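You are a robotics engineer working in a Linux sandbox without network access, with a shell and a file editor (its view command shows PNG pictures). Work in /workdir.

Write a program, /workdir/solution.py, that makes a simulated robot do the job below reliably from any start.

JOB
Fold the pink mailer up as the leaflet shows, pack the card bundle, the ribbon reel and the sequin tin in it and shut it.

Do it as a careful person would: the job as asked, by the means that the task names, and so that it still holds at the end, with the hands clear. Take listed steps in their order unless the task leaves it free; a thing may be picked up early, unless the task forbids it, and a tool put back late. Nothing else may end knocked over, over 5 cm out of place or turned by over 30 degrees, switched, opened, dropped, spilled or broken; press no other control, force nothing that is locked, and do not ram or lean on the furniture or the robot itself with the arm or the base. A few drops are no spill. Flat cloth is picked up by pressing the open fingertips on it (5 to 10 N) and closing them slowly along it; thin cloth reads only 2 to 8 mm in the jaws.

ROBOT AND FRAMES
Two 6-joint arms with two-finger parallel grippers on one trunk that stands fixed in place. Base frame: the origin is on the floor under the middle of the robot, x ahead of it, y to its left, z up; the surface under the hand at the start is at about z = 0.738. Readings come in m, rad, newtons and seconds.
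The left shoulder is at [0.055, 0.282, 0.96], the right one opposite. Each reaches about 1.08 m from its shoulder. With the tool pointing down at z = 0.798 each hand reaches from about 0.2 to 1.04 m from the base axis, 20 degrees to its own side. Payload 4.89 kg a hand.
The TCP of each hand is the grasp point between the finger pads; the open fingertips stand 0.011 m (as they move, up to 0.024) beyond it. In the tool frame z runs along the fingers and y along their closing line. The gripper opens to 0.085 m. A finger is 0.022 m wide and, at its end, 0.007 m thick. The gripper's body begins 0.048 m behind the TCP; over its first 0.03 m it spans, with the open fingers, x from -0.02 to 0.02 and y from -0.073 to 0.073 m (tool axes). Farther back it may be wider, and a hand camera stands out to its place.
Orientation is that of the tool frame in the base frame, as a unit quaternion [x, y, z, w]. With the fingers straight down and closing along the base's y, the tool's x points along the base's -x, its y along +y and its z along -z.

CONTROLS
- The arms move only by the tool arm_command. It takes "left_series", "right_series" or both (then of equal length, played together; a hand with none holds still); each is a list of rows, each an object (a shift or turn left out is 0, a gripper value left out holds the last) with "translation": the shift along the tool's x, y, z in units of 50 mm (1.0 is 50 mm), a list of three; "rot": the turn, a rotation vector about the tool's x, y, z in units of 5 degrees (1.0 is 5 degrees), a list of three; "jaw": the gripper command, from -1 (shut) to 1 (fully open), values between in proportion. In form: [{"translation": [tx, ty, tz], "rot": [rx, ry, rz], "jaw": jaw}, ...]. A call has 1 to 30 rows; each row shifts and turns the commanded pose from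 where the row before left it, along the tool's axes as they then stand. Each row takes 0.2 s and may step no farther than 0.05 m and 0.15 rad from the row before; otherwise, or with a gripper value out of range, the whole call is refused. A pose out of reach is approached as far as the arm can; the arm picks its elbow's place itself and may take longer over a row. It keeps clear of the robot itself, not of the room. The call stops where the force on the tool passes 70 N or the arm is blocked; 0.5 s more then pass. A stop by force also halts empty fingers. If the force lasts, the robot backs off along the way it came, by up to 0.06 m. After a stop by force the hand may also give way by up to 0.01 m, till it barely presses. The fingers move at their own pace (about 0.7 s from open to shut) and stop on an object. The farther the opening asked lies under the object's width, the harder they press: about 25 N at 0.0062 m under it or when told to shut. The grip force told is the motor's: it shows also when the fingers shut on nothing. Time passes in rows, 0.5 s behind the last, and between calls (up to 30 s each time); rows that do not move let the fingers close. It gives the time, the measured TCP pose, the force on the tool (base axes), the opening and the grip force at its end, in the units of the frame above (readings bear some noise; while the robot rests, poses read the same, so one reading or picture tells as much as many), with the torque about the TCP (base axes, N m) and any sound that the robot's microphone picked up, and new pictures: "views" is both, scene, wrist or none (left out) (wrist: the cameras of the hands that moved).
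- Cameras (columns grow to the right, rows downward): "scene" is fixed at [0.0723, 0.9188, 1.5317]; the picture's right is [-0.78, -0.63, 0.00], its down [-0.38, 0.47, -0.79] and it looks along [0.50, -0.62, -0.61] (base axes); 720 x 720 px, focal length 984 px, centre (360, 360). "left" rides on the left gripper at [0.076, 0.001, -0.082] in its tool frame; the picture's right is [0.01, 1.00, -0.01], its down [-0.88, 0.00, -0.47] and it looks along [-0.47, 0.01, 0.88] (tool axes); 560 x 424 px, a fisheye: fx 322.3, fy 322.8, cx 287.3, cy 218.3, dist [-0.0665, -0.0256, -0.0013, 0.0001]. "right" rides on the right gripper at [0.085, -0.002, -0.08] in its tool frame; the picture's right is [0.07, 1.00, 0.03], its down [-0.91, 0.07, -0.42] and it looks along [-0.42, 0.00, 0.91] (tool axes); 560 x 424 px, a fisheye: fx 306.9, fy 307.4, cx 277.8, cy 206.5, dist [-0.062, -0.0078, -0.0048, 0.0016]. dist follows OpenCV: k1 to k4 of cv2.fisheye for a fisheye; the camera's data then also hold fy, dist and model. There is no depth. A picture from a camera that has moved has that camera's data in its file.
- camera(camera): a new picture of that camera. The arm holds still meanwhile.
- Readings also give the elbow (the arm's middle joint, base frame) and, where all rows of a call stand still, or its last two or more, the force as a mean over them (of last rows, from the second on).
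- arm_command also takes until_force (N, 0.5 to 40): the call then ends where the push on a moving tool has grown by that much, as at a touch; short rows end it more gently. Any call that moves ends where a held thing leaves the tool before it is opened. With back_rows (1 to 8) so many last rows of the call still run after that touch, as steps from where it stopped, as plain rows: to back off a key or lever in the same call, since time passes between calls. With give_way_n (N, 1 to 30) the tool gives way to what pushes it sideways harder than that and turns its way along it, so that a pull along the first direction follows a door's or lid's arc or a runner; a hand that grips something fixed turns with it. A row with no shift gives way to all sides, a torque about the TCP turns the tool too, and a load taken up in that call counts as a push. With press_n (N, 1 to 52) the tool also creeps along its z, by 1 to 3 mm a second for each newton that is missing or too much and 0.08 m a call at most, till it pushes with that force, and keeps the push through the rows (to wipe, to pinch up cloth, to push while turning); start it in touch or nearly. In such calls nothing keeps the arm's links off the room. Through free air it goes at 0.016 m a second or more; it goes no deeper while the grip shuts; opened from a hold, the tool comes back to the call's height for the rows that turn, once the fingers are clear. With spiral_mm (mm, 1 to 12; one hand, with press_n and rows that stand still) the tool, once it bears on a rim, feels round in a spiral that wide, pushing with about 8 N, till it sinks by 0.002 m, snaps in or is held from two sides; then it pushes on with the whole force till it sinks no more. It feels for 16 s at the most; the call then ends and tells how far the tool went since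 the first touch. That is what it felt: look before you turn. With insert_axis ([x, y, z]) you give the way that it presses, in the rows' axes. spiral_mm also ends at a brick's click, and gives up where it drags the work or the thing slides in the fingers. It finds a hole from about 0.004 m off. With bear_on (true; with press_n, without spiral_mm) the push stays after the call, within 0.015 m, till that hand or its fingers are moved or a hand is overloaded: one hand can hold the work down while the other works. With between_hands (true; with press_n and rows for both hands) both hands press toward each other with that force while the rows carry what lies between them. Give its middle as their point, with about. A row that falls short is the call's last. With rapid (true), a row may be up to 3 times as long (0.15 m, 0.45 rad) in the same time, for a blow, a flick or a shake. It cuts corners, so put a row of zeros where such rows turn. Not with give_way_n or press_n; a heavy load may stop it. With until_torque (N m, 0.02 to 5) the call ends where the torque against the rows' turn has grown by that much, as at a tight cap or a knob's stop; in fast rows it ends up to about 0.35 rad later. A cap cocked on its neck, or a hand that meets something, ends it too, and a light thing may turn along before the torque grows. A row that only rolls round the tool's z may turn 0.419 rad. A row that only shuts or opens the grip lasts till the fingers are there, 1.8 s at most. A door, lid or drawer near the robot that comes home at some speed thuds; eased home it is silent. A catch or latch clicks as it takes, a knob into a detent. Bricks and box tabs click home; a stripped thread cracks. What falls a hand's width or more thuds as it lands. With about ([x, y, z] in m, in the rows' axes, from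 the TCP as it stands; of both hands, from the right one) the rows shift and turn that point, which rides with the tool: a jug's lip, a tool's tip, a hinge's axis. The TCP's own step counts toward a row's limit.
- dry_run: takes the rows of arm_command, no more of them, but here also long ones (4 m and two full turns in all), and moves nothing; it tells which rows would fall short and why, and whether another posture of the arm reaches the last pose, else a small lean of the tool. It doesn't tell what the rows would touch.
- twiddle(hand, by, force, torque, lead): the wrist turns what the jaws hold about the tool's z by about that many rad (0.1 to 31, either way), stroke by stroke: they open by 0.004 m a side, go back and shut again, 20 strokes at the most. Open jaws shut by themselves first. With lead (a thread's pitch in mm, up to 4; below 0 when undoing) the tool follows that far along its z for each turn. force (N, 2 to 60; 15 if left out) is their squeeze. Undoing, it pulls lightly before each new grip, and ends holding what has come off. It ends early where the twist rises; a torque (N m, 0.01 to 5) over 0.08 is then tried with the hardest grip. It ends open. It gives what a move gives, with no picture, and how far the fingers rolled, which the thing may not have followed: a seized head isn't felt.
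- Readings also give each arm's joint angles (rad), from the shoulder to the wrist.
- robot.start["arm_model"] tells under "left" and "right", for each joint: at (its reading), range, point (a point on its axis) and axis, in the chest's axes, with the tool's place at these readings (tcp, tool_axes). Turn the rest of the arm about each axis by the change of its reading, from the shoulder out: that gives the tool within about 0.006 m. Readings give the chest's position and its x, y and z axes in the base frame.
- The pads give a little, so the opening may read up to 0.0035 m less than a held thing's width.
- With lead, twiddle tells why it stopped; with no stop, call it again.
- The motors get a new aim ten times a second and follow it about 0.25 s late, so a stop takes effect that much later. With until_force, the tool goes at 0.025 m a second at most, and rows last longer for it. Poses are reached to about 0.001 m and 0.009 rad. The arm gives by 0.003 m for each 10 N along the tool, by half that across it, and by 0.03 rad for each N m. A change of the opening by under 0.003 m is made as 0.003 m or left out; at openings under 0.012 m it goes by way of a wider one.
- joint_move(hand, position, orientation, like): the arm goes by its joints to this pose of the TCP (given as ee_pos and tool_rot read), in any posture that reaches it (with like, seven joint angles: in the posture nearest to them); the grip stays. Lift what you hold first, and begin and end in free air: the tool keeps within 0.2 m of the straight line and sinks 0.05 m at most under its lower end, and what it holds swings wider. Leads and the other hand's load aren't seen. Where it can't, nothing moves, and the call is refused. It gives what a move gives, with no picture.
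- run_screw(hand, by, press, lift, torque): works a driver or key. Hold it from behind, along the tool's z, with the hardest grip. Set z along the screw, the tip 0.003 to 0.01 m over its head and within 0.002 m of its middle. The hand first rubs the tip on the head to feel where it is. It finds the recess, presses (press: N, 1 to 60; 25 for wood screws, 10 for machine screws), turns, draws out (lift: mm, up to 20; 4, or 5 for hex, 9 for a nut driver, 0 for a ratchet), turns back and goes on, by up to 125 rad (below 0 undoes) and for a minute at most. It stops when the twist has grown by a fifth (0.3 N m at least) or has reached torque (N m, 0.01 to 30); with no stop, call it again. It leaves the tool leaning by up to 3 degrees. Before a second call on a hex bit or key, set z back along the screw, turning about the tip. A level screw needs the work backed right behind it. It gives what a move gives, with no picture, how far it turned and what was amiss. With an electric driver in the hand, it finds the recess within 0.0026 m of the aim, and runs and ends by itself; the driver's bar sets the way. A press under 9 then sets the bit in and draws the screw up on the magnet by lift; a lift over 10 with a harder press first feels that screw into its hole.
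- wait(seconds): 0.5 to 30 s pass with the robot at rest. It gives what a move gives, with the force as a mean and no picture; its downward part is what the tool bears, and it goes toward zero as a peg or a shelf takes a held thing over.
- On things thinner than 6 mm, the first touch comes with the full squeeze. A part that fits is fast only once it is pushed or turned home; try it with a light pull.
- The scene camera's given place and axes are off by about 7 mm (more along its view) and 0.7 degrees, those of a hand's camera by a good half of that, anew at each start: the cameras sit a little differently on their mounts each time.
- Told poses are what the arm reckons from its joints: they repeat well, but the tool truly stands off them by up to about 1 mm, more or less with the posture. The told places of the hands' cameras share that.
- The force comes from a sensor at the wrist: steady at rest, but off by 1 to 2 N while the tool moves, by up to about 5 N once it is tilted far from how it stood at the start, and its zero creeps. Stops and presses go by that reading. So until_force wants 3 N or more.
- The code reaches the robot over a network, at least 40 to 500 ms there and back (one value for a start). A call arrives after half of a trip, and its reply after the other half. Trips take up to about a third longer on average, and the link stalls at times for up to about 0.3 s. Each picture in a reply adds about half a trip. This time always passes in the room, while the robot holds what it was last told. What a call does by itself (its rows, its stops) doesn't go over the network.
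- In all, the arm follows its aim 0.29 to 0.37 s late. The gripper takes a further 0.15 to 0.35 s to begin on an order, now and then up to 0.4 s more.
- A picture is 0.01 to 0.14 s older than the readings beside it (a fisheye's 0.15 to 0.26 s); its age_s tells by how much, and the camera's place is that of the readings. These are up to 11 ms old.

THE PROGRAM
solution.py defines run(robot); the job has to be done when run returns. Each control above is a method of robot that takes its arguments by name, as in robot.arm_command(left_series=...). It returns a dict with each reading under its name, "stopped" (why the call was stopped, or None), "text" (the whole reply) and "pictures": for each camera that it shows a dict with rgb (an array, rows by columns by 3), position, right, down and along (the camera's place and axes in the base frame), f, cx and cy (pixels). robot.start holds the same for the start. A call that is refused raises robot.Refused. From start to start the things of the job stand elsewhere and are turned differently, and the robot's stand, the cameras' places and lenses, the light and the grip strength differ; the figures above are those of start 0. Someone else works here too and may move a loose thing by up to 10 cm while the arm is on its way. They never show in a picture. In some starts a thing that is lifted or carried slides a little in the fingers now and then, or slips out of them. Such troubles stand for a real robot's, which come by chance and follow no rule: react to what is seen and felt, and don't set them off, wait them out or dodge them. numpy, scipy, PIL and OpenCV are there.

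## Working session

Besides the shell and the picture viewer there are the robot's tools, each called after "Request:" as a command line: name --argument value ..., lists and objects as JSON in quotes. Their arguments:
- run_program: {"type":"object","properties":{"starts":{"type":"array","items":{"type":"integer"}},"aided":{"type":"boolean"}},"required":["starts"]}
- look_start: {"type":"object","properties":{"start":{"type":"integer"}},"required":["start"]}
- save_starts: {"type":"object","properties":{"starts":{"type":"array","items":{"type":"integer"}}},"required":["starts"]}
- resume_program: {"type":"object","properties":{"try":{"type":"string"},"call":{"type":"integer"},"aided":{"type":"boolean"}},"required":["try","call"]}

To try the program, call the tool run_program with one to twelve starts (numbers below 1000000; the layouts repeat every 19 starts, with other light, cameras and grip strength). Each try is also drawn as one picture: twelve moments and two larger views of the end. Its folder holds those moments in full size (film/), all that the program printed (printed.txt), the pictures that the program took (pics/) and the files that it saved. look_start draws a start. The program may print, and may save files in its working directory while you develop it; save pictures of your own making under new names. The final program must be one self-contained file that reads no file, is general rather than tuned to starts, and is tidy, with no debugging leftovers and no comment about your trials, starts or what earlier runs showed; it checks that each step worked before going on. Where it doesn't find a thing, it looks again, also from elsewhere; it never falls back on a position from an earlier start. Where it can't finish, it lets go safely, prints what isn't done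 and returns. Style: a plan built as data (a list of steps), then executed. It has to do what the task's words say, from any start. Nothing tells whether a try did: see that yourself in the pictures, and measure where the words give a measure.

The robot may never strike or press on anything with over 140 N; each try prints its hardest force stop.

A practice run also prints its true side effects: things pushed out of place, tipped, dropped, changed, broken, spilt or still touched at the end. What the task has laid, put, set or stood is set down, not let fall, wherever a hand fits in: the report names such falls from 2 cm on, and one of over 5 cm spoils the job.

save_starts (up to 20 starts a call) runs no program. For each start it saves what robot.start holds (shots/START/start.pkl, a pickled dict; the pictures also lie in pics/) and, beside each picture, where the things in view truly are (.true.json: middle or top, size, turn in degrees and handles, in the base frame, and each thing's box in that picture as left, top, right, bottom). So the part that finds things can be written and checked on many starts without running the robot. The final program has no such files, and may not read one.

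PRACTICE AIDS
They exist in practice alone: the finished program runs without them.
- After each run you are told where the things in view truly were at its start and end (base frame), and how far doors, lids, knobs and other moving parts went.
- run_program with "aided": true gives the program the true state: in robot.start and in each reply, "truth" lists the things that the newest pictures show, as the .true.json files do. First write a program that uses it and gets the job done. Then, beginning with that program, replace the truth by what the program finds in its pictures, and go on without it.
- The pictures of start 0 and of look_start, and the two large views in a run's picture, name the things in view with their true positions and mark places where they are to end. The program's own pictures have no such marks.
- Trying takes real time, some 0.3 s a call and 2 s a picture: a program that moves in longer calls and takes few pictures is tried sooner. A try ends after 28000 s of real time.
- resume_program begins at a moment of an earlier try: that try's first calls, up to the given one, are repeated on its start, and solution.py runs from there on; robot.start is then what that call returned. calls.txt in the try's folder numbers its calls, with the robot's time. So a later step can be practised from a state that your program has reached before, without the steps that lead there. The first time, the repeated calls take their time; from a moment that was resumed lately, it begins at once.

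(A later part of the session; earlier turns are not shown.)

Request:
run_program --starts '[249,250,251,252,253,255,256,246]' --aided true

```text
start 249: the program ran to its end; ended at 575 s after 154 calls; force stops 0; side effects: none; picture: runs/100_start249/film.png
truly, at the start (base frame, m): pink mailer middle [0.71, 0.214, 0.732], turned -90.0 degrees; card bundle middle [0.891, -0.161, 0.745], turned 95.0 degrees; pink mailer inside top [0.714, 0.214, 0.734], turned -90.0 degrees; ribbon reel middle [0.813, -0.196, 0.745], turned -13.0 degrees; sequin tin middle [0.71, -0.234, 0.745], turned 104.0 degrees; pink mailer front wall middle [0.611, 0.214, 0.732], turned to 0.0 degrees (shut 90.0, open 0.0); pink mailer left outer wall middle [0.71, 0.348, 0.732], turned to 0.0 degrees (shut 90.0, open 0.0); pink mailer left front ear middle [0.612, 0.335, 0.732], turned to -0.0 degrees (shut 90.0, open 0.0); pink mailer back wall middle [0.809, 0.214, 0.732], turned to -0.0 degrees (shut 90.0, open 0.0); pink mailer left wall top middle [0.71, 0.389, 0.732], turned to 0.0 degrees (shut 90.0, open 0.0); pink mailer left back ear middle [0.808, 0.335, 0.732], turned to 0.0 degrees (shut 90.0, open 0.0); pink mailer right front ear middle [0.613, 0.093, 0.732], turned to -0.0 degrees (shut 90.0, open 0.0); pink mailer right outer wall middle [0.71, 0.08, 0.732], turned to 0.0 degrees (shut 90.0, open 0.0); pink mailer left inner wall middle [0.71, 0.429, 0.732], turned to 0.0 degrees (shut 90.0, open 0.0); pink mailer right back ear middle [0.808, 0.094, 0.732], turned to 0.0 degrees (shut 90.0, open 0.0); gift board middle [0.805, -0.212, 0.734], turned -67.0 degrees
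truly, at the end (base frame, m): pink mailer middle [0.722, 0.218, 0.732], turned -88.0 degrees; card bundle middle [0.891, -0.161, 0.745], turned 95.0 degrees; pink mailer inside top [0.727, 0.218, 0.734], turned -88.0 degrees; ribbon reel middle [0.813, -0.196, 0.745], turned -13.0 degrees; sequin tin middle [0.71, -0.234, 0.745], turned 104.0 degrees; pink mailer left lid wing middle [0.783, 0.333, 0.867], turned to -0.8 degrees (shut 90.0, open 0.0); pink mailer right lid wing middle [0.79, 0.106, 0.867], turned to 0.0 degrees (shut 90.0, open 0.0); pink mailer tuck flap middle [0.789, 0.22, 0.961], turned to 0.0 degrees (shut 90.0, open 0.0); pink mailer left wall top middle [0.719, 0.311, 0.807], turned to 93.1 degrees (shut 90.0, open 0.0); pink mailer right wall top middle [0.726, 0.124, 0.807], turned to 92.2 degrees (shut 90.0, open 0.0); pink mailer lid middle [0.786, 0.22, 0.867], turned to -0.7 degrees (shut 90.0, open 0.0); pink mailer left outer wall middle [0.719, 0.314, 0.77], turned to 89.6 degrees (shut 90.0, open 0.0); pink mailer right outer wall middle [0.726, 0.121, 0.77], turned to 89.6 degrees (shut 90.0, open 0.0); pink mailer left front ear middle [0.685, 0.31, 0.769], turned to 89.5 degrees (shut 90.0, open 0.0); pink mailer right front ear middle [0.691, 0.123, 0.769], turned to 89.5 degrees (shut 90.0, open 0.0); pink mailer left inner wall middle [0.719, 0.307, 0.77], turned to 86.4 degrees (shut 90.0, open 0.0)
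truly, parts that move: pink mailer front wall turns from 90 (shut) to 0 (open) degrees: 0 at the start, 0 to 121.2 on the way, 89.3 at the end; pink mailer left outer wall turns from 90 (shut) to 0 (open) degrees: 0 at the start, 0 to 93.3 on the way, 89.6 at the end; pink mailer left front ear turns from 90 (shut) to 0 (open) degrees: -0 at the start, -0 to 149 on the way, 89.5 at the end; pink mailer back wall turns from 90 (shut) to 0 (open) degrees: -0 at the start, -0 to 136 on the way, 89.3 at the end; pink mailer left wall top turns from 90 (shut) to 0 (open) degrees: 0 at the start, 0 to 99.5 on the way, 93.1 at the end; pink mailer left back ear turns from 90 (shut) to 0 (open) degrees: 0 at the start, -2.1 to 152.3 on the way, 89.5 at the end; pink mailer right front ear turns from 90 (shut) to 0 (open) degrees: -0 at the start, -0 to 155 on the way, 89.5 at the end; pink mailer right outer wall turns from 90 (shut) to 0 (open) degrees: 0 at the start, 0 to 93.8 on the way, 89.6 at the end

start 250: the program ran to its end; ended at 885 s after 269 calls; force stops 0; side effects: hm ribbon was dropped, not set down; ribbon reel was let fall 7 cm into its place; sequin tin was let fall 2 cm into its place; picture: runs/100_start250/film.png
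truly, at the start (base frame, m): pink mailer middle [0.538, 0.064, 0.736], turned -61.0 degrees; card bundle middle [0.646, -0.23, 0.748], turned -26.0 degrees; pink mailer inside top [0.542, 0.067, 0.737], turned -61.0 degrees; ribbon reel middle [0.536, -0.227, 0.75], turned 12.0 degrees; sequin tin middle [0.477, -0.177, 0.749], turned -37.0 degrees; succulent middle [0.744, -0.431, 0.789], turned -11.0 degrees; pink mailer left back ear middle [0.562, 0.212, 0.736], turned to 0.0 degrees (shut 90.0, open 0.0); pink mailer left outer wall middle [0.477, 0.173, 0.736], turned to 0.0 degrees (shut 90.0, open 0.0); pink mailer left wall top middle [0.459, 0.204, 0.736], turned to 0.0 degrees (shut 90.0, open 0.0); pink mailer back wall middle [0.621, 0.111, 0.736], turned to -0.0 degrees (shut 90.0, open 0.0); pink mailer left inner wall middle [0.442, 0.235, 0.736], turned to 0.0 degrees (shut 90.0, open 0.0); pink mailer left lid wing middle [0.651, 0.249, 0.736], turned to 0.0 degrees (shut 90.0, open 0.0); pink mailer left front ear middle [0.399, 0.12, 0.736], turned to -0.0 degrees (shut 90.0, open 0.0); pink mailer lid middle [0.702, 0.157, 0.736], turned to 0.0 degrees (shut 90.0, open 0.0); pink mailer front wall middle [0.456, 0.018, 0.736], turned to 0.0 degrees (shut 90.0, open 0.0); gift board middle [0.568, -0.214, 0.737], turned -118.0 degrees
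truly, at the end (base frame, m): pink mailer right wall top middle [0.633, 0.032, 0.801], turned to 93.1 degrees (shut 90.0, open 0.0); pink mailer left wall top middle [0.591, 0.205, 0.801], turned to 93.6 degrees (shut 90.0, open 0.0); pink mailer right lid wing middle [0.632, 0.043, 0.775], turned to 95.4 degrees (shut 90.0, open 0.0); pink mailer right outer wall middle [0.634, 0.029, 0.769], turned to 89.6 degrees (shut 90.0, open 0.0); pink mailer right inner wall middle [0.632, 0.036, 0.768], turned to 86.3 degrees (shut 90.0, open 0.0); pink mailer left lid wing middle [0.595, 0.195, 0.775], turned to 96.4 degrees (shut 90.0, open 0.0); pink mailer left outer wall middle [0.59, 0.208, 0.769], turned to 89.6 degrees (shut 90.0, open 0.0); pink mailer left inner wall middle [0.592, 0.201, 0.768], turned to 85.8 degrees (shut 90.0, open 0.0); pink mailer lid middle [0.613, 0.119, 0.799], turned to 91.2 degrees (shut 90.0, open 0.0); pink mailer front wall middle [0.551, 0.104, 0.768], turned to 89.4 degrees (shut 90.0, open 0.0); pink mailer back wall middle [0.672, 0.133, 0.768], turned to 91.0 degrees (shut 90.0, open 0.0); gift board middle [0.568, -0.215, 0.737], turned -118.0 degrees
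truly, parts that move: pink mailer left back ear turns from 90 (shut) to 0 (open) degrees: 0 at the start, -0.7 to 155.7 on the way, 89.6 at the end; pink mailer left outer wall turns from 90 (shut) to 0 (open) degrees: 0 at the start, 0 to 93.7 on the way, 89.6 at the end; pink mailer left wall top turns from 90 (shut) to 0 (open) degrees: 0 at the start, 0 to 99.3 on the way, 93.6 at the end; pink mailer back wall turns from 90 (shut) to 0 (open) degrees: -0 at the start, -0 to 134.7 on the way, 91 at the end; pink mailer left inner wall turns from 90 (shut) to 0 (open) degrees: 0 at the start, 0 to 109.6 on the way, 85.8 at the end; pink mailer left lid wing turns from 90 (shut) to 0 (open) degrees: 0 at the start, -0.8 to 163.5 on the way, 96.4 at the end; pink mailer left front ear turns from 90 (shut) to 0 (open) degrees: -0 at the start, -0 to 151.2 on the way, 89.5 at the end; pink mailer lid turns from 90 (shut) to 0 (open) degrees: 0 at the start, -7 to 91.2 on the way, 91.2 at the end
The ribbon reel has fallen into the mailer and is left as it lies.

start 251: the program ran to its end; ended at 763 s after 213 calls; force stops 0; side effects: hm cards was dropped, not set down; card bundle was let fall 7 cm into its place; picture: runs/100_start251/film.png
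truly, at the start (base frame, m): pink mailer middle [0.427, 0.22, 0.737], turned -91.0 degrees; card bundle middle [0.549, -0.02, 0.749], turned -155.0 degrees; pink mailer inside top [0.431, 0.22, 0.739], turned -91.0 degrees; ribbon reel middle [0.465, -0.154, 0.75], turned 173.0 degrees; sequin tin middle [0.479, -0.085, 0.75], turned 118.0 degrees; pink mailer left lid wing middle [0.609, 0.322, 0.737], turned to 0.0 degrees (shut 90.0, open 0.0); leaflet middle [0.872, 0.336, 0.868], turned -78.0 degrees; pink mailer tuck flap middle [0.695, 0.218, 0.737], turned to -0.0 degrees (shut 90.0, open 0.0); pink mailer lid middle [0.608, 0.219, 0.737], turned to -0.0 degrees (shut 90.0, open 0.0); pink mailer left back ear middle [0.518, 0.334, 0.737], turned to 0.0 degrees (shut 90.0, open 0.0); gift board middle [0.506, -0.085, 0.738], turned -34.0 degrees; succulent middle [0.661, -0.274, 0.79], turned -88.0 degrees; pink mailer back wall middle [0.518, 0.22, 0.737], turned to -0.0 degrees (shut 90.0, open 0.0); pink mailer left outer wall middle [0.428, 0.343, 0.737], turned to -0.0 degrees (shut 90.0, open 0.0); pink mailer left wall top middle [0.428, 0.378, 0.737], turned to 0.0 degrees (shut 90.0, open 0.0); pink mailer right lid wing middle [0.607, 0.116, 0.737], turned to 0.0 degrees (shut 90.0, open 0.0)
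truly, at the end (base frame, m): pink mailer middle [0.589, 0.298, 0.737], turned -87.0 degrees; card bundle middle [0.585, 0.24, 0.765], turned -177.0 degrees; pink mailer inside top [0.593, 0.298, 0.739], turned -87.0 degrees; ribbon reel middle [0.465, -0.154, 0.75], turned 173.0 degrees; sequin tin middle [0.479, -0.085, 0.75], turned 118.0 degrees; pink mailer right lid wing middle [0.657, 0.198, 0.859], turned to -0.3 degrees (shut 90.0, open 0.0); pink mailer left lid wing middle [0.646, 0.404, 0.859], turned to -0.9 degrees (shut 90.0, open 0.0); pink mailer tuck flap middle [0.654, 0.301, 0.945], turned to -0.0 degrees (shut 90.0, open 0.0); pink mailer right wall top middle [0.593, 0.21, 0.8], turned to 91.3 degrees (shut 90.0, open 0.0); pink mailer left wall top middle [0.584, 0.386, 0.8], turned to 93.8 degrees (shut 90.0, open 0.0); pink mailer lid middle [0.651, 0.301, 0.859], turned to -1.1 degrees (shut 90.0, open 0.0); pink mailer right outer wall middle [0.594, 0.207, 0.769], turned to 89.6 degrees (shut 90.0, open 0.0); pink mailer left outer wall middle [0.584, 0.389, 0.769], turned to 89.6 degrees (shut 90.0, open 0.0); pink mailer right inner wall middle [0.593, 0.214, 0.769], turned to 88.1 degrees (shut 90.0, open 0.0); pink mailer left inner wall middle [0.584, 0.382, 0.769], turned to 85.6 degrees (shut 90.0, open 0.0); pink mailer front wall middle [0.528, 0.295, 0.769], turned to 89.3 degrees (shut 90.0, open 0.0)
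truly, parts that move: pink mailer left lid wing turns from 90 (shut) to 0 (open) degrees: 0 at the start, -0.9 to 0 on the way, -0.9 at the end; pink mailer tuck flap turns from 90 (shut) to 0 (open) degrees: -0 at the start, -0 to -0 on the way, -0 at the end; pink mailer lid turns from 90 (shut) to 0 (open) degrees: -0 at the start, -8 to 9.9 on the way, -1.1 at the end; pink mailer left back ear turns from 90 (shut) to 0 (open) degrees: 0 at the start, -0.2 to 156.2 on the way, 89.5 at the end; pink mailer back wall turns from 90 (shut) to 0 (open) degrees: -0 at the start, -0 to 134.2 on the way, 89.3 at the end; pink mailer left outer wall turns from 90 (shut) to 0 (open) degrees: -0 at the start, -0 to 93.8 on the way, 89.6 at the end; pink mailer left wall top turns from 90 (shut) to 0 (open) degrees: 0 at the start, 0 to 99.5 on the way, 93.8 at the end; pink mailer right lid wing turns from 90 (shut) to 0 (open) degrees: 0 at the start, -0.3 to 7.4 on the way, -0.3 at the end
Could not pack the card bundle: the card bundle is not to be seen
Could not pack the card bundle: the card bundle is not to be seen
Could not pack the card bundle: the card bundle is not to be seen
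Could not pack the card bundle: the card bundle is not to be seen
Could not pack the card bundle: the card bundle is not to be seen
Could not pack the card bundle: the card bundle is not to be seen

start 252: the program ran to its end; ended at 777 s after 212 calls; force stops 0; side effects: none; picture: runs/100_start252/film.png
truly, at the start (base frame, m): pink mailer middle [0.68, 0.247, 0.749], turned -62.0 degrees; card bundle middle [0.692, -0.067, 0.762], turned -132.0 degrees; pink mailer inside top [0.684, 0.249, 0.75], turned -62.0 degrees; ribbon reel middle [0.711, -0.169, 0.761], turned -129.0 degrees; sequin tin middle [0.747, -0.246, 0.762], turned 8.0 degrees; pink mailer front wall middle [0.594, 0.201, 0.749], turned to 0.0 degrees (shut 90.0, open 0.0); pink mailer left front ear middle [0.537, 0.311, 0.749], turned to -0.0 degrees (shut 90.0, open 0.0); pink mailer left outer wall middle [0.616, 0.368, 0.749], turned to -0.0 degrees (shut 90.0, open 0.0); pink mailer back wall middle [0.766, 0.292, 0.749], turned to -0.0 degrees (shut 90.0, open 0.0); pink mailer right front ear middle [0.653, 0.092, 0.749], turned to -0.0 degrees (shut 90.0, open 0.0); pink mailer left wall top middle [0.597, 0.403, 0.749], turned to 0.0 degrees (shut 90.0, open 0.0); pink mailer right outer wall middle [0.744, 0.126, 0.749], turned to -0.0 degrees (shut 90.0, open 0.0); pink mailer left back ear middle [0.707, 0.401, 0.749], turned to 0.0 degrees (shut 90.0, open 0.0); pink mailer left inner wall middle [0.578, 0.438, 0.749], turned to 0.0 degrees (shut 90.0, open 0.0); pink mailer right back ear middle [0.823, 0.182, 0.749], turned to 0.0 degrees (shut 90.0, open 0.0); pink mailer right wall top middle [0.763, 0.09, 0.749], turned to 0.0 degrees (shut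 90.0, open 0.0)
truly, at the end (base frame, m): pink mailer middle [0.664, 0.267, 0.749], turned -72.0 degrees; card bundle middle [0.674, 0.213, 0.759], turned -160.0 degrees; pink mailer inside top [0.668, 0.269, 0.75], turned -72.0 degrees; ribbon reel middle [0.711, -0.169, 0.761], turned -129.0 degrees; sequin tin middle [0.747, -0.246, 0.762], turned 8.0 degrees; pink mailer left lid wing middle [0.689, 0.397, 0.881], turned to -0.8 degrees (shut 90.0, open 0.0); pink mailer right lid wing middle [0.758, 0.175, 0.881], turned to -0.0 degrees (shut 90.0, open 0.0); pink mailer tuck flap middle [0.725, 0.287, 0.973], turned to -0.0 degrees (shut 90.0, open 0.0); pink mailer left wall top middle [0.635, 0.36, 0.822], turned to 93.8 degrees (shut 90.0, open 0.0); pink mailer right wall top middle [0.693, 0.175, 0.822], turned to 92.8 degrees (shut 90.0, open 0.0); pink mailer lid middle [0.723, 0.286, 0.881], turned to -0.7 degrees (shut 90.0, open 0.0); pink mailer left outer wall middle [0.634, 0.363, 0.786], turned to 89.6 degrees (shut 90.0, open 0.0); pink mailer right outer wall middle [0.694, 0.172, 0.786], turned to 89.6 degrees (shut 90.0, open 0.0); pink mailer left front ear middle [0.603, 0.35, 0.784], turned to 89.5 degrees (shut 90.0, open 0.0); pink mailer left inner wall middle [0.636, 0.356, 0.786], turned to 85.6 degrees (shut 90.0, open 0.0); pink mailer right front ear middle [0.661, 0.165, 0.784], turned to 89.5 degrees (shut 90.0, open 0.0)
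truly, parts that move: pink mailer front wall turns from 90 (shut) to 0 (open) degrees: 0 at the start, 0 to 117.8 on the way, 89.4 at the end; pink mailer left front ear turns from 90 (shut) to 0 (open) degrees: -0 at the start, -0 to 147.5 on the way, 89.5 at the end; pink mailer left outer wall turns from 90 (shut) to 0 (open) degrees: -0 at the start, -0 to 92.6 on the way, 89.6 at the end; pink mailer back wall turns from 90 (shut) to 0 (open) degrees: -0 at the start, -0 to 135.2 on the way, 89.5 at the end; pink mailer right front ear turns from 90 (shut) to 0 (open) degrees: -0 at the start, -0 to 155.1 on the way, 89.5 at the end; pink mailer left wall top turns from 90 (shut) to 0 (open) degrees: 0 at the start, 0 to 99.6 on the way, 93.8 at the end; pink mailer right outer wall turns from 90 (shut) to 0 (open) degrees: -0 at the start, -0 to 93.3 on the way, 89.6 at the end; pink mailer left back ear turns from 90 (shut) to 0 (open) degrees: 0 at the start, -1.2 to 152 on the way, 89.5 at the end
Could not pack the card bundle: the card bundle is not to be seen
Could not pack the card bundle: the card bundle is not to be seen
Could not pack the card bundle: the card bundle is not to be seen
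Could not pack the card bundle: the card bundle is not to be seen
Could not pack the card bundle: the card bundle is not to be seen
Could not pack the card bundle: the card bundle is not to be seen

start 253: the program ran to its end; ended at 506 s after 151 calls; force stops 0; side effects: none; picture: runs/100_start253/film.png
truly, at the start (base frame, m): pink mailer middle [0.759, 0.197, 0.736], turned -49.0 degrees; card bundle middle [0.807, -0.258, 0.75], turned 98.0 degrees; pink mailer inside top [0.762, 0.2, 0.737], turned -49.0 degrees; ribbon reel middle [0.798, -0.156, 0.749], turned 10.0 degrees; sequin tin middle [0.792, -0.072, 0.749], turned 93.0 degrees; pink mailer left front ear middle [0.604, 0.227, 0.736], turned to -0.0 degrees (shut 90.0, open 0.0); pink mailer front wall middle [0.684, 0.132, 0.736], turned to 0.0 degrees (shut 90.0, open 0.0); pink mailer left outer wall middle [0.67, 0.301, 0.736], turned to 0.0 degrees (shut 90.0, open 0.0); pink mailer left wall top middle [0.643, 0.332, 0.736], turned to 0.0 degrees (shut 90.0, open 0.0); pink mailer left inner wall middle [0.617, 0.362, 0.736], turned to 0.0 degrees (shut 90.0, open 0.0); pink mailer right front ear middle [0.765, 0.04, 0.736], turned to -0.0 degrees (shut 90.0, open 0.0); gift board middle [0.806, -0.187, 0.738], turned -169.0 degrees; pink mailer left back ear middle [0.753, 0.355, 0.736], turned to 0.0 degrees (shut 90.0, open 0.0)
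truly, at the end (base frame, m): pink mailer middle [0.736, 0.208, 0.736], turned -83.0 degrees; card bundle middle [0.807, -0.258, 0.75], turned 98.0 degrees; pink mailer inside top [0.741, 0.209, 0.737], turned -83.0 degrees; ribbon reel middle [0.798, -0.156, 0.749], turned 10.0 degrees; sequin tin middle [0.792, -0.072, 0.749], turned 93.0 degrees; pink mailer right lid wing middle [0.814, 0.101, 0.872], turned to -0.0 degrees (shut 90.0, open 0.0); pink mailer left lid wing middle [0.787, 0.331, 0.872], turned to -0.5 degrees (shut 90.0, open 0.0); pink mailer tuck flap middle [0.802, 0.216, 0.966], turned to -0.0 degrees (shut 90.0, open 0.0); pink mailer right wall top middle [0.748, 0.113, 0.811], turned to 92.3 degrees (shut 90.0, open 0.0); pink mailer left wall top middle [0.725, 0.304, 0.811], turned to 93.9 degrees (shut 90.0, open 0.0); pink mailer lid middle [0.8, 0.216, 0.872], turned to -0.5 degrees (shut 90.0, open 0.0); pink mailer right outer wall middle [0.748, 0.11, 0.774], turned to 89.6 degrees (shut 90.0, open 0.0); pink mailer left outer wall middle [0.725, 0.307, 0.774], turned to 89.7 degrees (shut 90.0, open 0.0); pink mailer right front ear middle [0.713, 0.109, 0.772], turned to 89.6 degrees (shut 90.0, open 0.0); pink mailer right inner wall middle [0.747, 0.117, 0.774], turned to 87.2 degrees (shut 90.0, open 0.0); pink mailer left front ear middle [0.691, 0.299, 0.772], turned to 89.6 degrees (shut 90.0, open 0.0)
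truly, parts that move: pink mailer left front ear turns from 90 (shut) to 0 (open) degrees: -0 at the start, -0 to 149.7 on the way, 89.6 at the end; pink mailer front wall turns from 90 (shut) to 0 (open) degrees: 0 at the start, 0 to 125.9 on the way, 89.2 at the end; pink mailer left outer wall turns from 90 (shut) to 0 (open) degrees: 0 at the start, 0 to 93.1 on the way, 89.7 at the end; pink mailer left wall top turns from 90 (shut) to 0 (open) degrees: 0 at the start, 0 to 99.4 on the way, 93.9 at the end; pink mailer left inner wall turns from 90 (shut) to 0 (open) degrees: 0 at the start, 0 to 106.8 on the way, 85.5 at the end; pink mailer right front ear turns from 90 (shut) to 0 (open) degrees: -0 at the start, -0 to 155.3 on the way, 89.6 at the end; pink mailer left back ear turns from 90 (shut) to 0 (open) degrees: 0 at the start, -2.7 to 153.4 on the way, 89.6 at the end; pink mailer right outer wall turns from 90 (shut) to 0 (open) degrees: 0 at the start, 0 to 93.9 on the way, 89.6 at the end

start 255: the program ran to its end; ended at 962 s after 262 calls; force stops 0; side effects: hm sequins was dropped, not set down; sequin tin was let fall 5 cm into its place; picture: runs/100_start255/film.png
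truly, at the start (base frame, m): pink mailer middle [0.469, 0.07, 0.74], turned -79.0 degrees; card bundle middle [0.516, -0.324, 0.753], turned -117.0 degrees; pink mailer inside top [0.473, 0.071, 0.742], turned -79.0 degrees; ribbon reel middle [0.424, -0.329, 0.754], turned 4.0 degrees; sequin tin middle [0.338, -0.295, 0.754], turned -88.0 degrees; succulent middle [0.654, -0.473, 0.787], turned 73.0 degrees; pink mailer back wall middle [0.562, 0.087, 0.74], turned to -0.0 degrees (shut 90.0, open 0.0); mug middle [0.806, -0.366, 0.788], turned -77.0 degrees; pink mailer lid middle [0.653, 0.105, 0.74], turned to -0.0 degrees (shut 90.0, open 0.0); pink mailer left back ear middle [0.538, 0.205, 0.74], turned to 0.0 degrees (shut 90.0, open 0.0); pink mailer right back ear middle [0.583, -0.031, 0.74], turned to 0.0 degrees (shut 90.0, open 0.0); pink mailer left lid wing middle [0.632, 0.216, 0.74], turned to 0.0 degrees (shut 90.0, open 0.0); pink mailer right lid wing middle [0.674, -0.007, 0.74], turned to 0.0 degrees (shut 90.0, open 0.0); pink mailer left outer wall middle [0.444, 0.201, 0.74], turned to -0.0 degrees (shut 90.0, open 0.0); pink mailer right outer wall middle [0.494, -0.061, 0.74], turned to -0.0 degrees (shut 90.0, open 0.0); pink mailer front wall middle [0.377, 0.052, 0.74], turned to 0.0 degrees (shut 90.0, open 0.0)
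truly, at the end (base frame, m): sequin tin middle [0.515, -0.22, 0.748], turned 123.0 degrees; pink mailer right wall top middle [0.534, -0.016, 0.813], turned to 93.4 degrees (shut 90.0, open 0.0); pink mailer left wall top middle [0.492, 0.168, 0.813], turned to 93.1 degrees (shut 90.0, open 0.0); pink mailer right lid wing middle [0.533, -0.004, 0.784], turned to 96.9 degrees (shut 90.0, open 0.0); pink mailer right outer wall middle [0.535, -0.019, 0.777], turned to 89.6 degrees (shut 90.0, open 0.0); pink mailer right inner wall middle [0.533, -0.012, 0.777], turned to 86.1 degrees (shut 90.0, open 0.0); pink mailer left lid wing middle [0.496, 0.157, 0.784], turned to 97.0 degrees (shut 90.0, open 0.0); pink mailer left outer wall middle [0.491, 0.171, 0.777], turned to 89.6 degrees (shut 90.0, open 0.0); pink mailer left inner wall middle [0.493, 0.164, 0.777], turned to 86.4 degrees (shut 90.0, open 0.0); pink mailer lid middle [0.513, 0.076, 0.811], turned to 91.3 degrees (shut 90.0, open 0.0); pink mailer front wall middle [0.456, 0.063, 0.776], turned to 89.3 degrees (shut 90.0, open 0.0); pink mailer back wall middle [0.569, 0.089, 0.777], turned to 91.0 degrees (shut 90.0, open 0.0); gift board middle [0.449, -0.323, 0.742], turned -95.0 degrees; mug middle [0.806, -0.366, 0.788], turned -77.0 degrees
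truly, parts that move: pink mailer back wall turns from 90 (shut) to 0 (open) degrees: -0 at the start, -0 to 135.3 on the way, 91 at the end; pink mailer lid turns from 90 (shut) to 0 (open) degrees: -0 at the start, -7 to 91.3 on the way, 91.3 at the end; pink mailer left back ear turns from 90 (shut) to 0 (open) degrees: 0 at the start, -1.4 to 153.2 on the way, 89.5 at the end; pink mailer right back ear turns from 90 (shut) to 0 (open) degrees: 0 at the start, -1.4 to 156.7 on the way, 89.5 at the end; pink mailer left lid wing turns from 90 (shut) to 0 (open) degrees: 0 at the start, -0.3 to 165.2 on the way, 97 at the end; pink mailer right lid wing turns from 90 (shut) to 0 (open) degrees: 0 at the start, -0.5 to 164.5 on the way, 96.9 at the end; pink mailer left outer wall turns from 90 (shut) to 0 (open) degrees: -0 at the start, -0 to 93.5 on the way, 89.6 at the end; pink mailer right outer wall turns from 90 (shut) to 0 (open) degrees: -0 at the start, -0 to 93.6 on the way, 89.6 at the end
The sequin tin has fallen into the mailer and is left as it lies.

start 256: the program ran to its end; ended at 831 s after 221 calls; force stops 1, the hardest at 70 N; side effects: hm cards was dropped, not set down; card bundle was let fall 9 cm into its place; picture: runs/100_start256/film.png
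truly, at the start (base frame, m): pink mailer middle [0.516, 0.183, 0.75], turned -123.0 degrees; card bundle middle [0.715, -0.134, 0.764], turned -173.0 degrees; pink mailer inside top [0.52, 0.181, 0.752], turned -123.0 degrees; ribbon reel middle [0.633, -0.157, 0.763], turned -31.0 degrees; sequin tin middle [0.554, -0.205, 0.762], turned 148.0 degrees; pink mailer left inner wall middle [0.634, 0.363, 0.75], turned to 0.0 degrees (shut 90.0, open 0.0); pink mailer left wall top middle [0.614, 0.331, 0.75], turned to 0.0 degrees (shut 90.0, open 0.0); pink mailer left outer wall middle [0.592, 0.299, 0.75], turned to -0.0 degrees (shut 90.0, open 0.0); pink mailer left back ear middle [0.662, 0.238, 0.75], turned to 0.0 degrees (shut 90.0, open 0.0); spray bottle middle [0.6, -0.451, 0.883], turned -71.0 degrees; pink mailer left lid wing middle [0.736, 0.18, 0.75], turned to 0.0 degrees (shut 90.0, open 0.0); pink mailer left front ear middle [0.509, 0.339, 0.75], turned to -0.0 degrees (shut 90.0, open 0.0); pink mailer back wall middle [0.594, 0.132, 0.75], turned to -0.0 degrees (shut 90.0, open 0.0); mug middle [0.752, -0.367, 0.794], turned 167.0 degrees; gift board middle [0.654, -0.173, 0.752], turned -69.0 degrees; leaflet middle [0.991, 0.23, 0.881], turned -80.0 degrees
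truly, at the end (base frame, m): pink mailer middle [0.597, 0.311, 0.75], turned -90.0 degrees; card bundle middle [0.59, 0.277, 0.761], turned -179.0 degrees; pink mailer inside top [0.601, 0.311, 0.752], turned -90.0 degrees; ribbon reel middle [0.633, -0.157, 0.763], turned -31.0 degrees; sequin tin middle [0.554, -0.205, 0.762], turned 148.0 degrees; pink mailer left lid wing middle [0.658, 0.429, 0.877], turned to -0.7 degrees (shut 90.0, open 0.0); pink mailer right lid wing middle [0.658, 0.193, 0.877], turned to 0.0 degrees (shut 90.0, open 0.0); pink mailer tuck flap middle [0.661, 0.311, 0.965], turned to -0.0 degrees (shut 90.0, open 0.0); pink mailer left wall top middle [0.597, 0.411, 0.82], turned to 93.0 degrees (shut 90.0, open 0.0); pink mailer right wall top middle [0.597, 0.211, 0.82], turned to 92.0 degrees (shut 90.0, open 0.0); pink mailer lid middle [0.658, 0.311, 0.877], turned to -1.1 degrees (shut 90.0, open 0.0); pink mailer left outer wall middle [0.597, 0.415, 0.786], turned to 89.6 degrees (shut 90.0, open 0.0); pink mailer right outer wall middle [0.597, 0.208, 0.786], turned to 89.6 degrees (shut 90.0, open 0.0); pink mailer left front ear middle [0.565, 0.411, 0.784], turned to 89.5 degrees (shut 90.0, open 0.0); pink mailer left inner wall middle [0.597, 0.407, 0.786], turned to 86.4 degrees (shut 90.0, open 0.0); pink mailer right front ear middle [0.564, 0.211, 0.784], turned to 89.5 degrees (shut 90.0, open 0.0)
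truly, parts that move: pink mailer left inner wall turns from 90 (shut) to 0 (open) degrees: 0 at the start, 0 to 107.2 on the way, 86.4 at the end; pink mailer left wall top turns from 90 (shut) to 0 (open) degrees: 0 at the start, 0 to 99.5 on the way, 93 at the end; pink mailer left outer wall turns from 90 (shut) to 0 (open) degrees: -0 at the start, -0 to 93.8 on the way, 89.6 at the end; pink mailer left back ear turns from 90 (shut) to 0 (open) degrees: 0 at the start, -0.7 to 155.9 on the way, 89.5 at the end; pink mailer left lid wing turns from 90 (shut) to 0 (open) degrees: 0 at the start, -0.7 to 0 on the way, -0.7 at the end; pink mailer left front ear turns from 90 (shut) to 0 (open) degrees: -0 at the start, -0 to 150.5 on the way, 89.5 at the end; pink mailer back wall turns from 90 (shut) to 0 (open) degrees: -0 at the start, -0 to 134.8 on the way, 89.2 at the end; pink mailer right back ear turns from 90 (shut) to 0 (open) degrees: 0 at the start, -0.7 to 160.2 on the way, 89.5 at the end
Could not raise the front wall: stopped in row 7 (left hand): the force on the tool passed its limit at 70 N (the readings are from after the stop); the commanded pose is now the measured one
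Could not pack the card bundle: the card bundle is not to be seen
Could not pack the card bundle: the card bundle is not to be seen
Could not pack the card bundle: the card bundle is not to be seen
Could not pack the card bundle: the card bundle is not to be seen
Could not pack the card bundle: the card bundle is not to be seen
Could not pack the card bundle: the card bundle is not to be seen

start 246: the program ran to its end; ended at 555 s after 179 calls; force stops 0; side effects: hm cards was dropped, not set down; card bundle was let fall 6 cm into its place; picture: runs/100_start246/film.png
truly, at the start (base frame, m): pink mailer middle [0.514, 0.072, 0.741], turned -60.0 degrees; card bundle middle [0.381, -0.342, 0.754], turned 20.0 degrees; pink mailer inside top [0.518, 0.075, 0.743], turned -60.0 degrees; ribbon reel middle [0.481, -0.284, 0.755], turned 174.0 degrees; sequin tin middle [0.549, -0.317, 0.755], turned -80.0 degrees; gift board middle [0.462, -0.313, 0.743], turned 100.0 degrees; spray bottle middle [0.6, -0.472, 0.875], turned -44.0 degrees; pink mailer back wall middle [0.597, 0.121, 0.741], turned to -0.0 degrees (shut 90.0, open 0.0); pink mailer right back ear middle [0.655, 0.02, 0.741], turned to 0.0 degrees (shut 90.0, open 0.0); pink mailer right outer wall middle [0.579, -0.039, 0.741], turned to -0.0 degrees (shut 90.0, open 0.0); pink mailer front wall middle [0.431, 0.024, 0.741], turned to 0.0 degrees (shut 90.0, open 0.0); pink mailer right wall top middle [0.599, -0.072, 0.741], turned to 0.0 degrees (shut 90.0, open 0.0); pink mailer left back ear middle [0.537, 0.221, 0.741], turned to 0.0 degrees (shut 90.0, open 0.0); pink mailer left outer wall middle [0.449, 0.184, 0.741], turned to -0.0 degrees (shut 90.0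, open 0.0); pink mailer lid middle [0.679, 0.169, 0.741], turned to -0.0 degrees (shut 90.0, open 0.0); pink mailer right front ear middle [0.491, -0.076, 0.741], turned to -0.0 degrees (shut 90.0, open 0.0)
truly, at the end (base frame, m): pink mailer middle [0.534, 0.147, 0.741], turned -82.0 degrees; card bundle middle [0.541, -0.005, 0.748], turned -167.0 degrees; pink mailer inside top [0.539, 0.148, 0.743], turned -82.0 degrees; ribbon reel middle [0.481, -0.284, 0.755], turned 174.0 degrees; sequin tin middle [0.549, -0.317, 0.755], turned -80.0 degrees; pink mailer tuck flap middle [0.598, 0.156, 0.963], turned to -0.0 degrees (shut 90.0, open 0.0); pink mailer right lid wing middle [0.611, 0.049, 0.872], turned to 1.2 degrees (shut 90.0, open 0.0); pink mailer lid middle [0.596, 0.156, 0.872], turned to -0.4 degrees (shut 90.0, open 0.0); pink mailer right wall top middle [0.547, 0.059, 0.813], turned to 92.0 degrees (shut 90.0, open 0.0); pink mailer right front ear middle [0.513, 0.054, 0.776], turned to 89.5 degrees (shut 90.0, open 0.0); pink mailer right inner wall middle [0.546, 0.062, 0.777], turned to 87.4 degrees (shut 90.0, open 0.0); pink mailer right outer wall middle [0.547, 0.055, 0.777], turned to 89.6 degrees (shut 90.0, open 0.0); pink mailer front wall middle [0.474, 0.139, 0.777], turned to 89.2 degrees (shut 90.0, open 0.0); pink mailer right back ear middle [0.58, 0.063, 0.776], turned to 89.5 degrees (shut 90.0, open 0.0); pink mailer left wall top middle [0.522, 0.236, 0.813], turned to 93.8 degrees (shut 90.0, open 0.0); pink mailer left lid wing middle [0.582, 0.263, 0.872], turned to -0.8 degrees (shut 90.0, open 0.0)
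truly, parts that move: pink mailer back wall turns from 90 (shut) to 0 (open) degrees: -0 at the start, -0 to 135.4 on the way, 89.2 at the end; pink mailer right back ear turns from 90 (shut) to 0 (open) degrees: 0 at the start, -1.4 to 156.8 on the way, 89.5 at the end; pink mailer right outer wall turns from 90 (shut) to 0 (open) degrees: -0 at the start, -0 to 93.7 on the way, 89.6 at the end; pink mailer front wall turns from 90 (shut) to 0 (open) degrees: 0 at the start, 0 to 122.6 on the way, 89.2 at the end; pink mailer right wall top turns from 90 (shut) to 0 (open) degrees: 0 at the start, 0 to 98.7 on the way, 92 at the end; pink mailer left back ear turns from 90 (shut) to 0 (open) degrees: 0 at the start, -1.4 to 152.7 on the way, 89.5 at the end; pink mailer left outer wall turns from 90 (shut) to 0 (open) degrees: -0 at the start, -0 to 93.6 on the way, 89.6 at the end; pink mailer lid turns from 90 (shut) to 0 (open) degrees: -0 at the start, -7.5 to 8.8 on the way, -0.4 at the end
Could not x: the hands cannot get clear
Could not x: the hands cannot get clear
Could not x: the hands cannot get clear
Could not x: the hands cannot get clear
Could not x: the hands cannot get clear
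Could not x: the hands cannot get clear
```

```bash
cd /workdir
for n in 249 250 252 255 246; do echo "--- $n"; sed -n '/== mishap/,$p' runs/100_start$n/log.txt | grep -E "^==|FLIP|SPILL|MISHAP|FAILED|spot|Error|TROUBLE" | cut -c1-125 | sed 's/ F=.*//' | uniq | head -$([ $n = 250 -o $n = 255 ] && echo 48 || echo 9); done
```

```text
--- 249
== mishap card bundle t=558 call=152
  spot 3 ribb 0.59 [ 0.812 -0.192] sequ 1.03 [ 0.71 -0.23]
  spot 3 card 1.49 [ 0.89 -0.16] ribb 1.39 [ 0.814 -0.194] sequ 1.36 [ 0.712 -0.232]
FAILED CRASH Traceback (most recent call last):
    spot=max((np.array([x,y,z+0.008]) for x in np.arange(m.origin[0]-0.01,0.7,0.03) for y in np.arange(-0.36,0.0,0.03)),key=w
ValueError: max() iterable argument is empty
== end GAVE UP t=574 real=1126 call=154
--- 250
== mishap card bundle t=492 call=152
  spot 3 card 0.86 [ 0.642 -0.228] sequ 1.29 [ 0.474 -0.17 ]
  spot 1 card 1.36 [ 0.644 -0.23 ]
FLIP card bundle [ 0.66  -0.27   0.743]
== pack card bundle t=538 call=167
  spot 3 sequ 1.30 [ 0.474 -0.172]
  spot 3 ribb 1.32 [ 0.536 -0.228] sequ 1.38 [ 0.476 -0.176]
  spot 3 ribb 1.34 [ 0.536 -0.228] sequ 1.36 [ 0.476 -0.178]
  spot 3
  spot 3 ribb 1.27 [ 0.536 -0.228] sequ 1.39 [ 0.476 -0.174]
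  spot 10 card^ 2.01 [ 0.646 -0.272]
  spot 1 card^ 1.18 [ 0.646 -0.272]
== mishap ribbon reel t=603 call=183
  spot 3 sequ 1.29 [ 0.474 -0.172]
  spot 3 ribb 1.36 [ 0.536 -0.228] sequ 1.29 [ 0.478 -0.176]
  spot 1 ribb 1.13 [ 0.536 -0.228]
SPILL ribbon reel [  1.   4. 119.] card[6, -36, 10]t180 ribb[3, 13, 20]t22
== pack ribbon reel t=634 call=193
  spot 3 ribb 1.15 [0.61  0.128] sequ 1.29 [ 0.474 -0.172]
== mishap sequin tin t=638 call=194
  spot 3 sequ 1.27 [ 0.474 -0.17 ]
  spot 1 sequ 1.07 [ 0.474 -0.176]
FLIP sequin tin [ 0.63  -0.15   0.743]
== pack sequin tin t=685 call=210
  spot 3
  spot 10 sequ^ 1.60 [ 0.626 -0.148]
  spot 1 sequ^ 0.99 [ 0.628 -0.152]
== fold_wing 1 t=739 call=226
== fold_wing -1 t=768 call=234
== fold_tuck t=797 call=242
== shut_lid t=840 call=255
== end DONE t=884 real=1705 call=269
--- 252
== mishap card bundle t=513 call=149
  spot 3 card 1.39 [ 0.69  -0.066] ribb 1.16 [ 0.71  -0.166] sequ 1.28 [ 0.744 -0.238]
  spot 1 card 1.37 [ 0.692 -0.066]
SPILL card bundle [-13. -47. 128.] card[-7, -55, 11]t0
== pack card bundle t=543 call=158
  spot 3 ribb 1.15 [ 0.71  -0.166] sequ 1.29 [ 0.742 -0.234]
  spot 3 ribb 1.36 [ 0.71  -0.168] sequ 1.40 [ 0.746 -0.244]
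  spot 3 ribb 1.37 [ 0.71  -0.168] sequ 1.41 [ 0.744 -0.242]
  spot 3 ribb 1.36 [ 0.71  -0.168] sequ 1.40 [ 0.748 -0.246]
--- 255
== mishap card bundle t=493 call=137
  spot 3 card 1.47 [ 0.516 -0.322] ribb 1.21 [ 0.424 -0.328] sequ 1.16 [ 0.34  -0.286]
  spot 1 card 1.36 [ 0.516 -0.328]
FLIP card bundle [ 0.53  -0.21   0.747]
== pack card bundle t=544 call=152
  spot 3 ribb 1.18 [ 0.424 -0.328] sequ 1.17 [ 0.34  -0.288]
  spot 3 ribb 1.27 [ 0.424 -0.33 ] sequ 1.33 [ 0.34 -0.29]
  spot 3 ribb 1.32 [ 0.424 -0.328] sequ 1.29 [ 0.338 -0.292]
  spot 3 ribb 1.16 [ 0.424 -0.328] sequ 1.20 [ 0.342 -0.29 ]
  spot 3 ribb 1.24 [ 0.424 -0.328] sequ 1.29 [ 0.34  -0.292]
  spot 10 card^ 1.86 [ 0.52 -0.21]
  spot 1 card^ 1.19 [ 0.516 -0.218]
== mishap ribbon reel t=616 call=168
  spot 3 ribb 1.19 [ 0.424 -0.328] sequ 1.17 [ 0.34  -0.288]
  spot 1 ribb 1.13 [ 0.424 -0.33 ]
FLIP ribbon reel [ 0.53  -0.21   0.747]
== pack ribbon reel t=666 call=183
  spot 3 sequ 1.17 [ 0.34  -0.288]
  spot 3 sequ 1.29 [ 0.338 -0.292]
  spot 3 sequ 1.28 [ 0.338 -0.292]
  spot 3 sequ 1.35 [ 0.342 -0.292]
  spot 3 sequ 1.31 [ 0.338 -0.292]
  spot 10 ribb^ 1.66 [ 0.526 -0.21 ]
  spot 1 ribb^ 0.94 [ 0.524 -0.216]
== mishap sequin tin t=723 call=199
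  spot 3 sequ 1.17 [ 0.34  -0.286]
  spot 1 sequ 1.13 [ 0.34  -0.294]
FLIP sequin tin [ 0.531 -0.21   0.747]
== pack sequin tin t=780 call=215
  spot 3
  spot 10 sequ^ 1.91 [0.528 0.122]
== fold_wing 1 t=805 call=220
== fold_wing -1 t=836 call=228
== fold_tuck t=869 call=236
== shut_lid t=914 call=248
== end DONE t=962 real=1751 call=262
--- 246
== mishap card bundle t=488 call=146
  spot 3 sequ 1.03 [ 0.548 -0.306]
  spot 3 card 1.26 [ 0.382 -0.34 ] ribb 1.38 [ 0.482 -0.284] sequ 1.41 [ 0.548 -0.316]
  spot 1 card 1.20 [ 0.386 -0.34 ]
MISHAP FAILED
TROUBLE None
FAILED mishap('card bundle',) call=164 the hands cannot get clear
== mishap card bundle t=534 call=164
FAILED mishap('card bundle',) call=167 the hands cannot get clear
```

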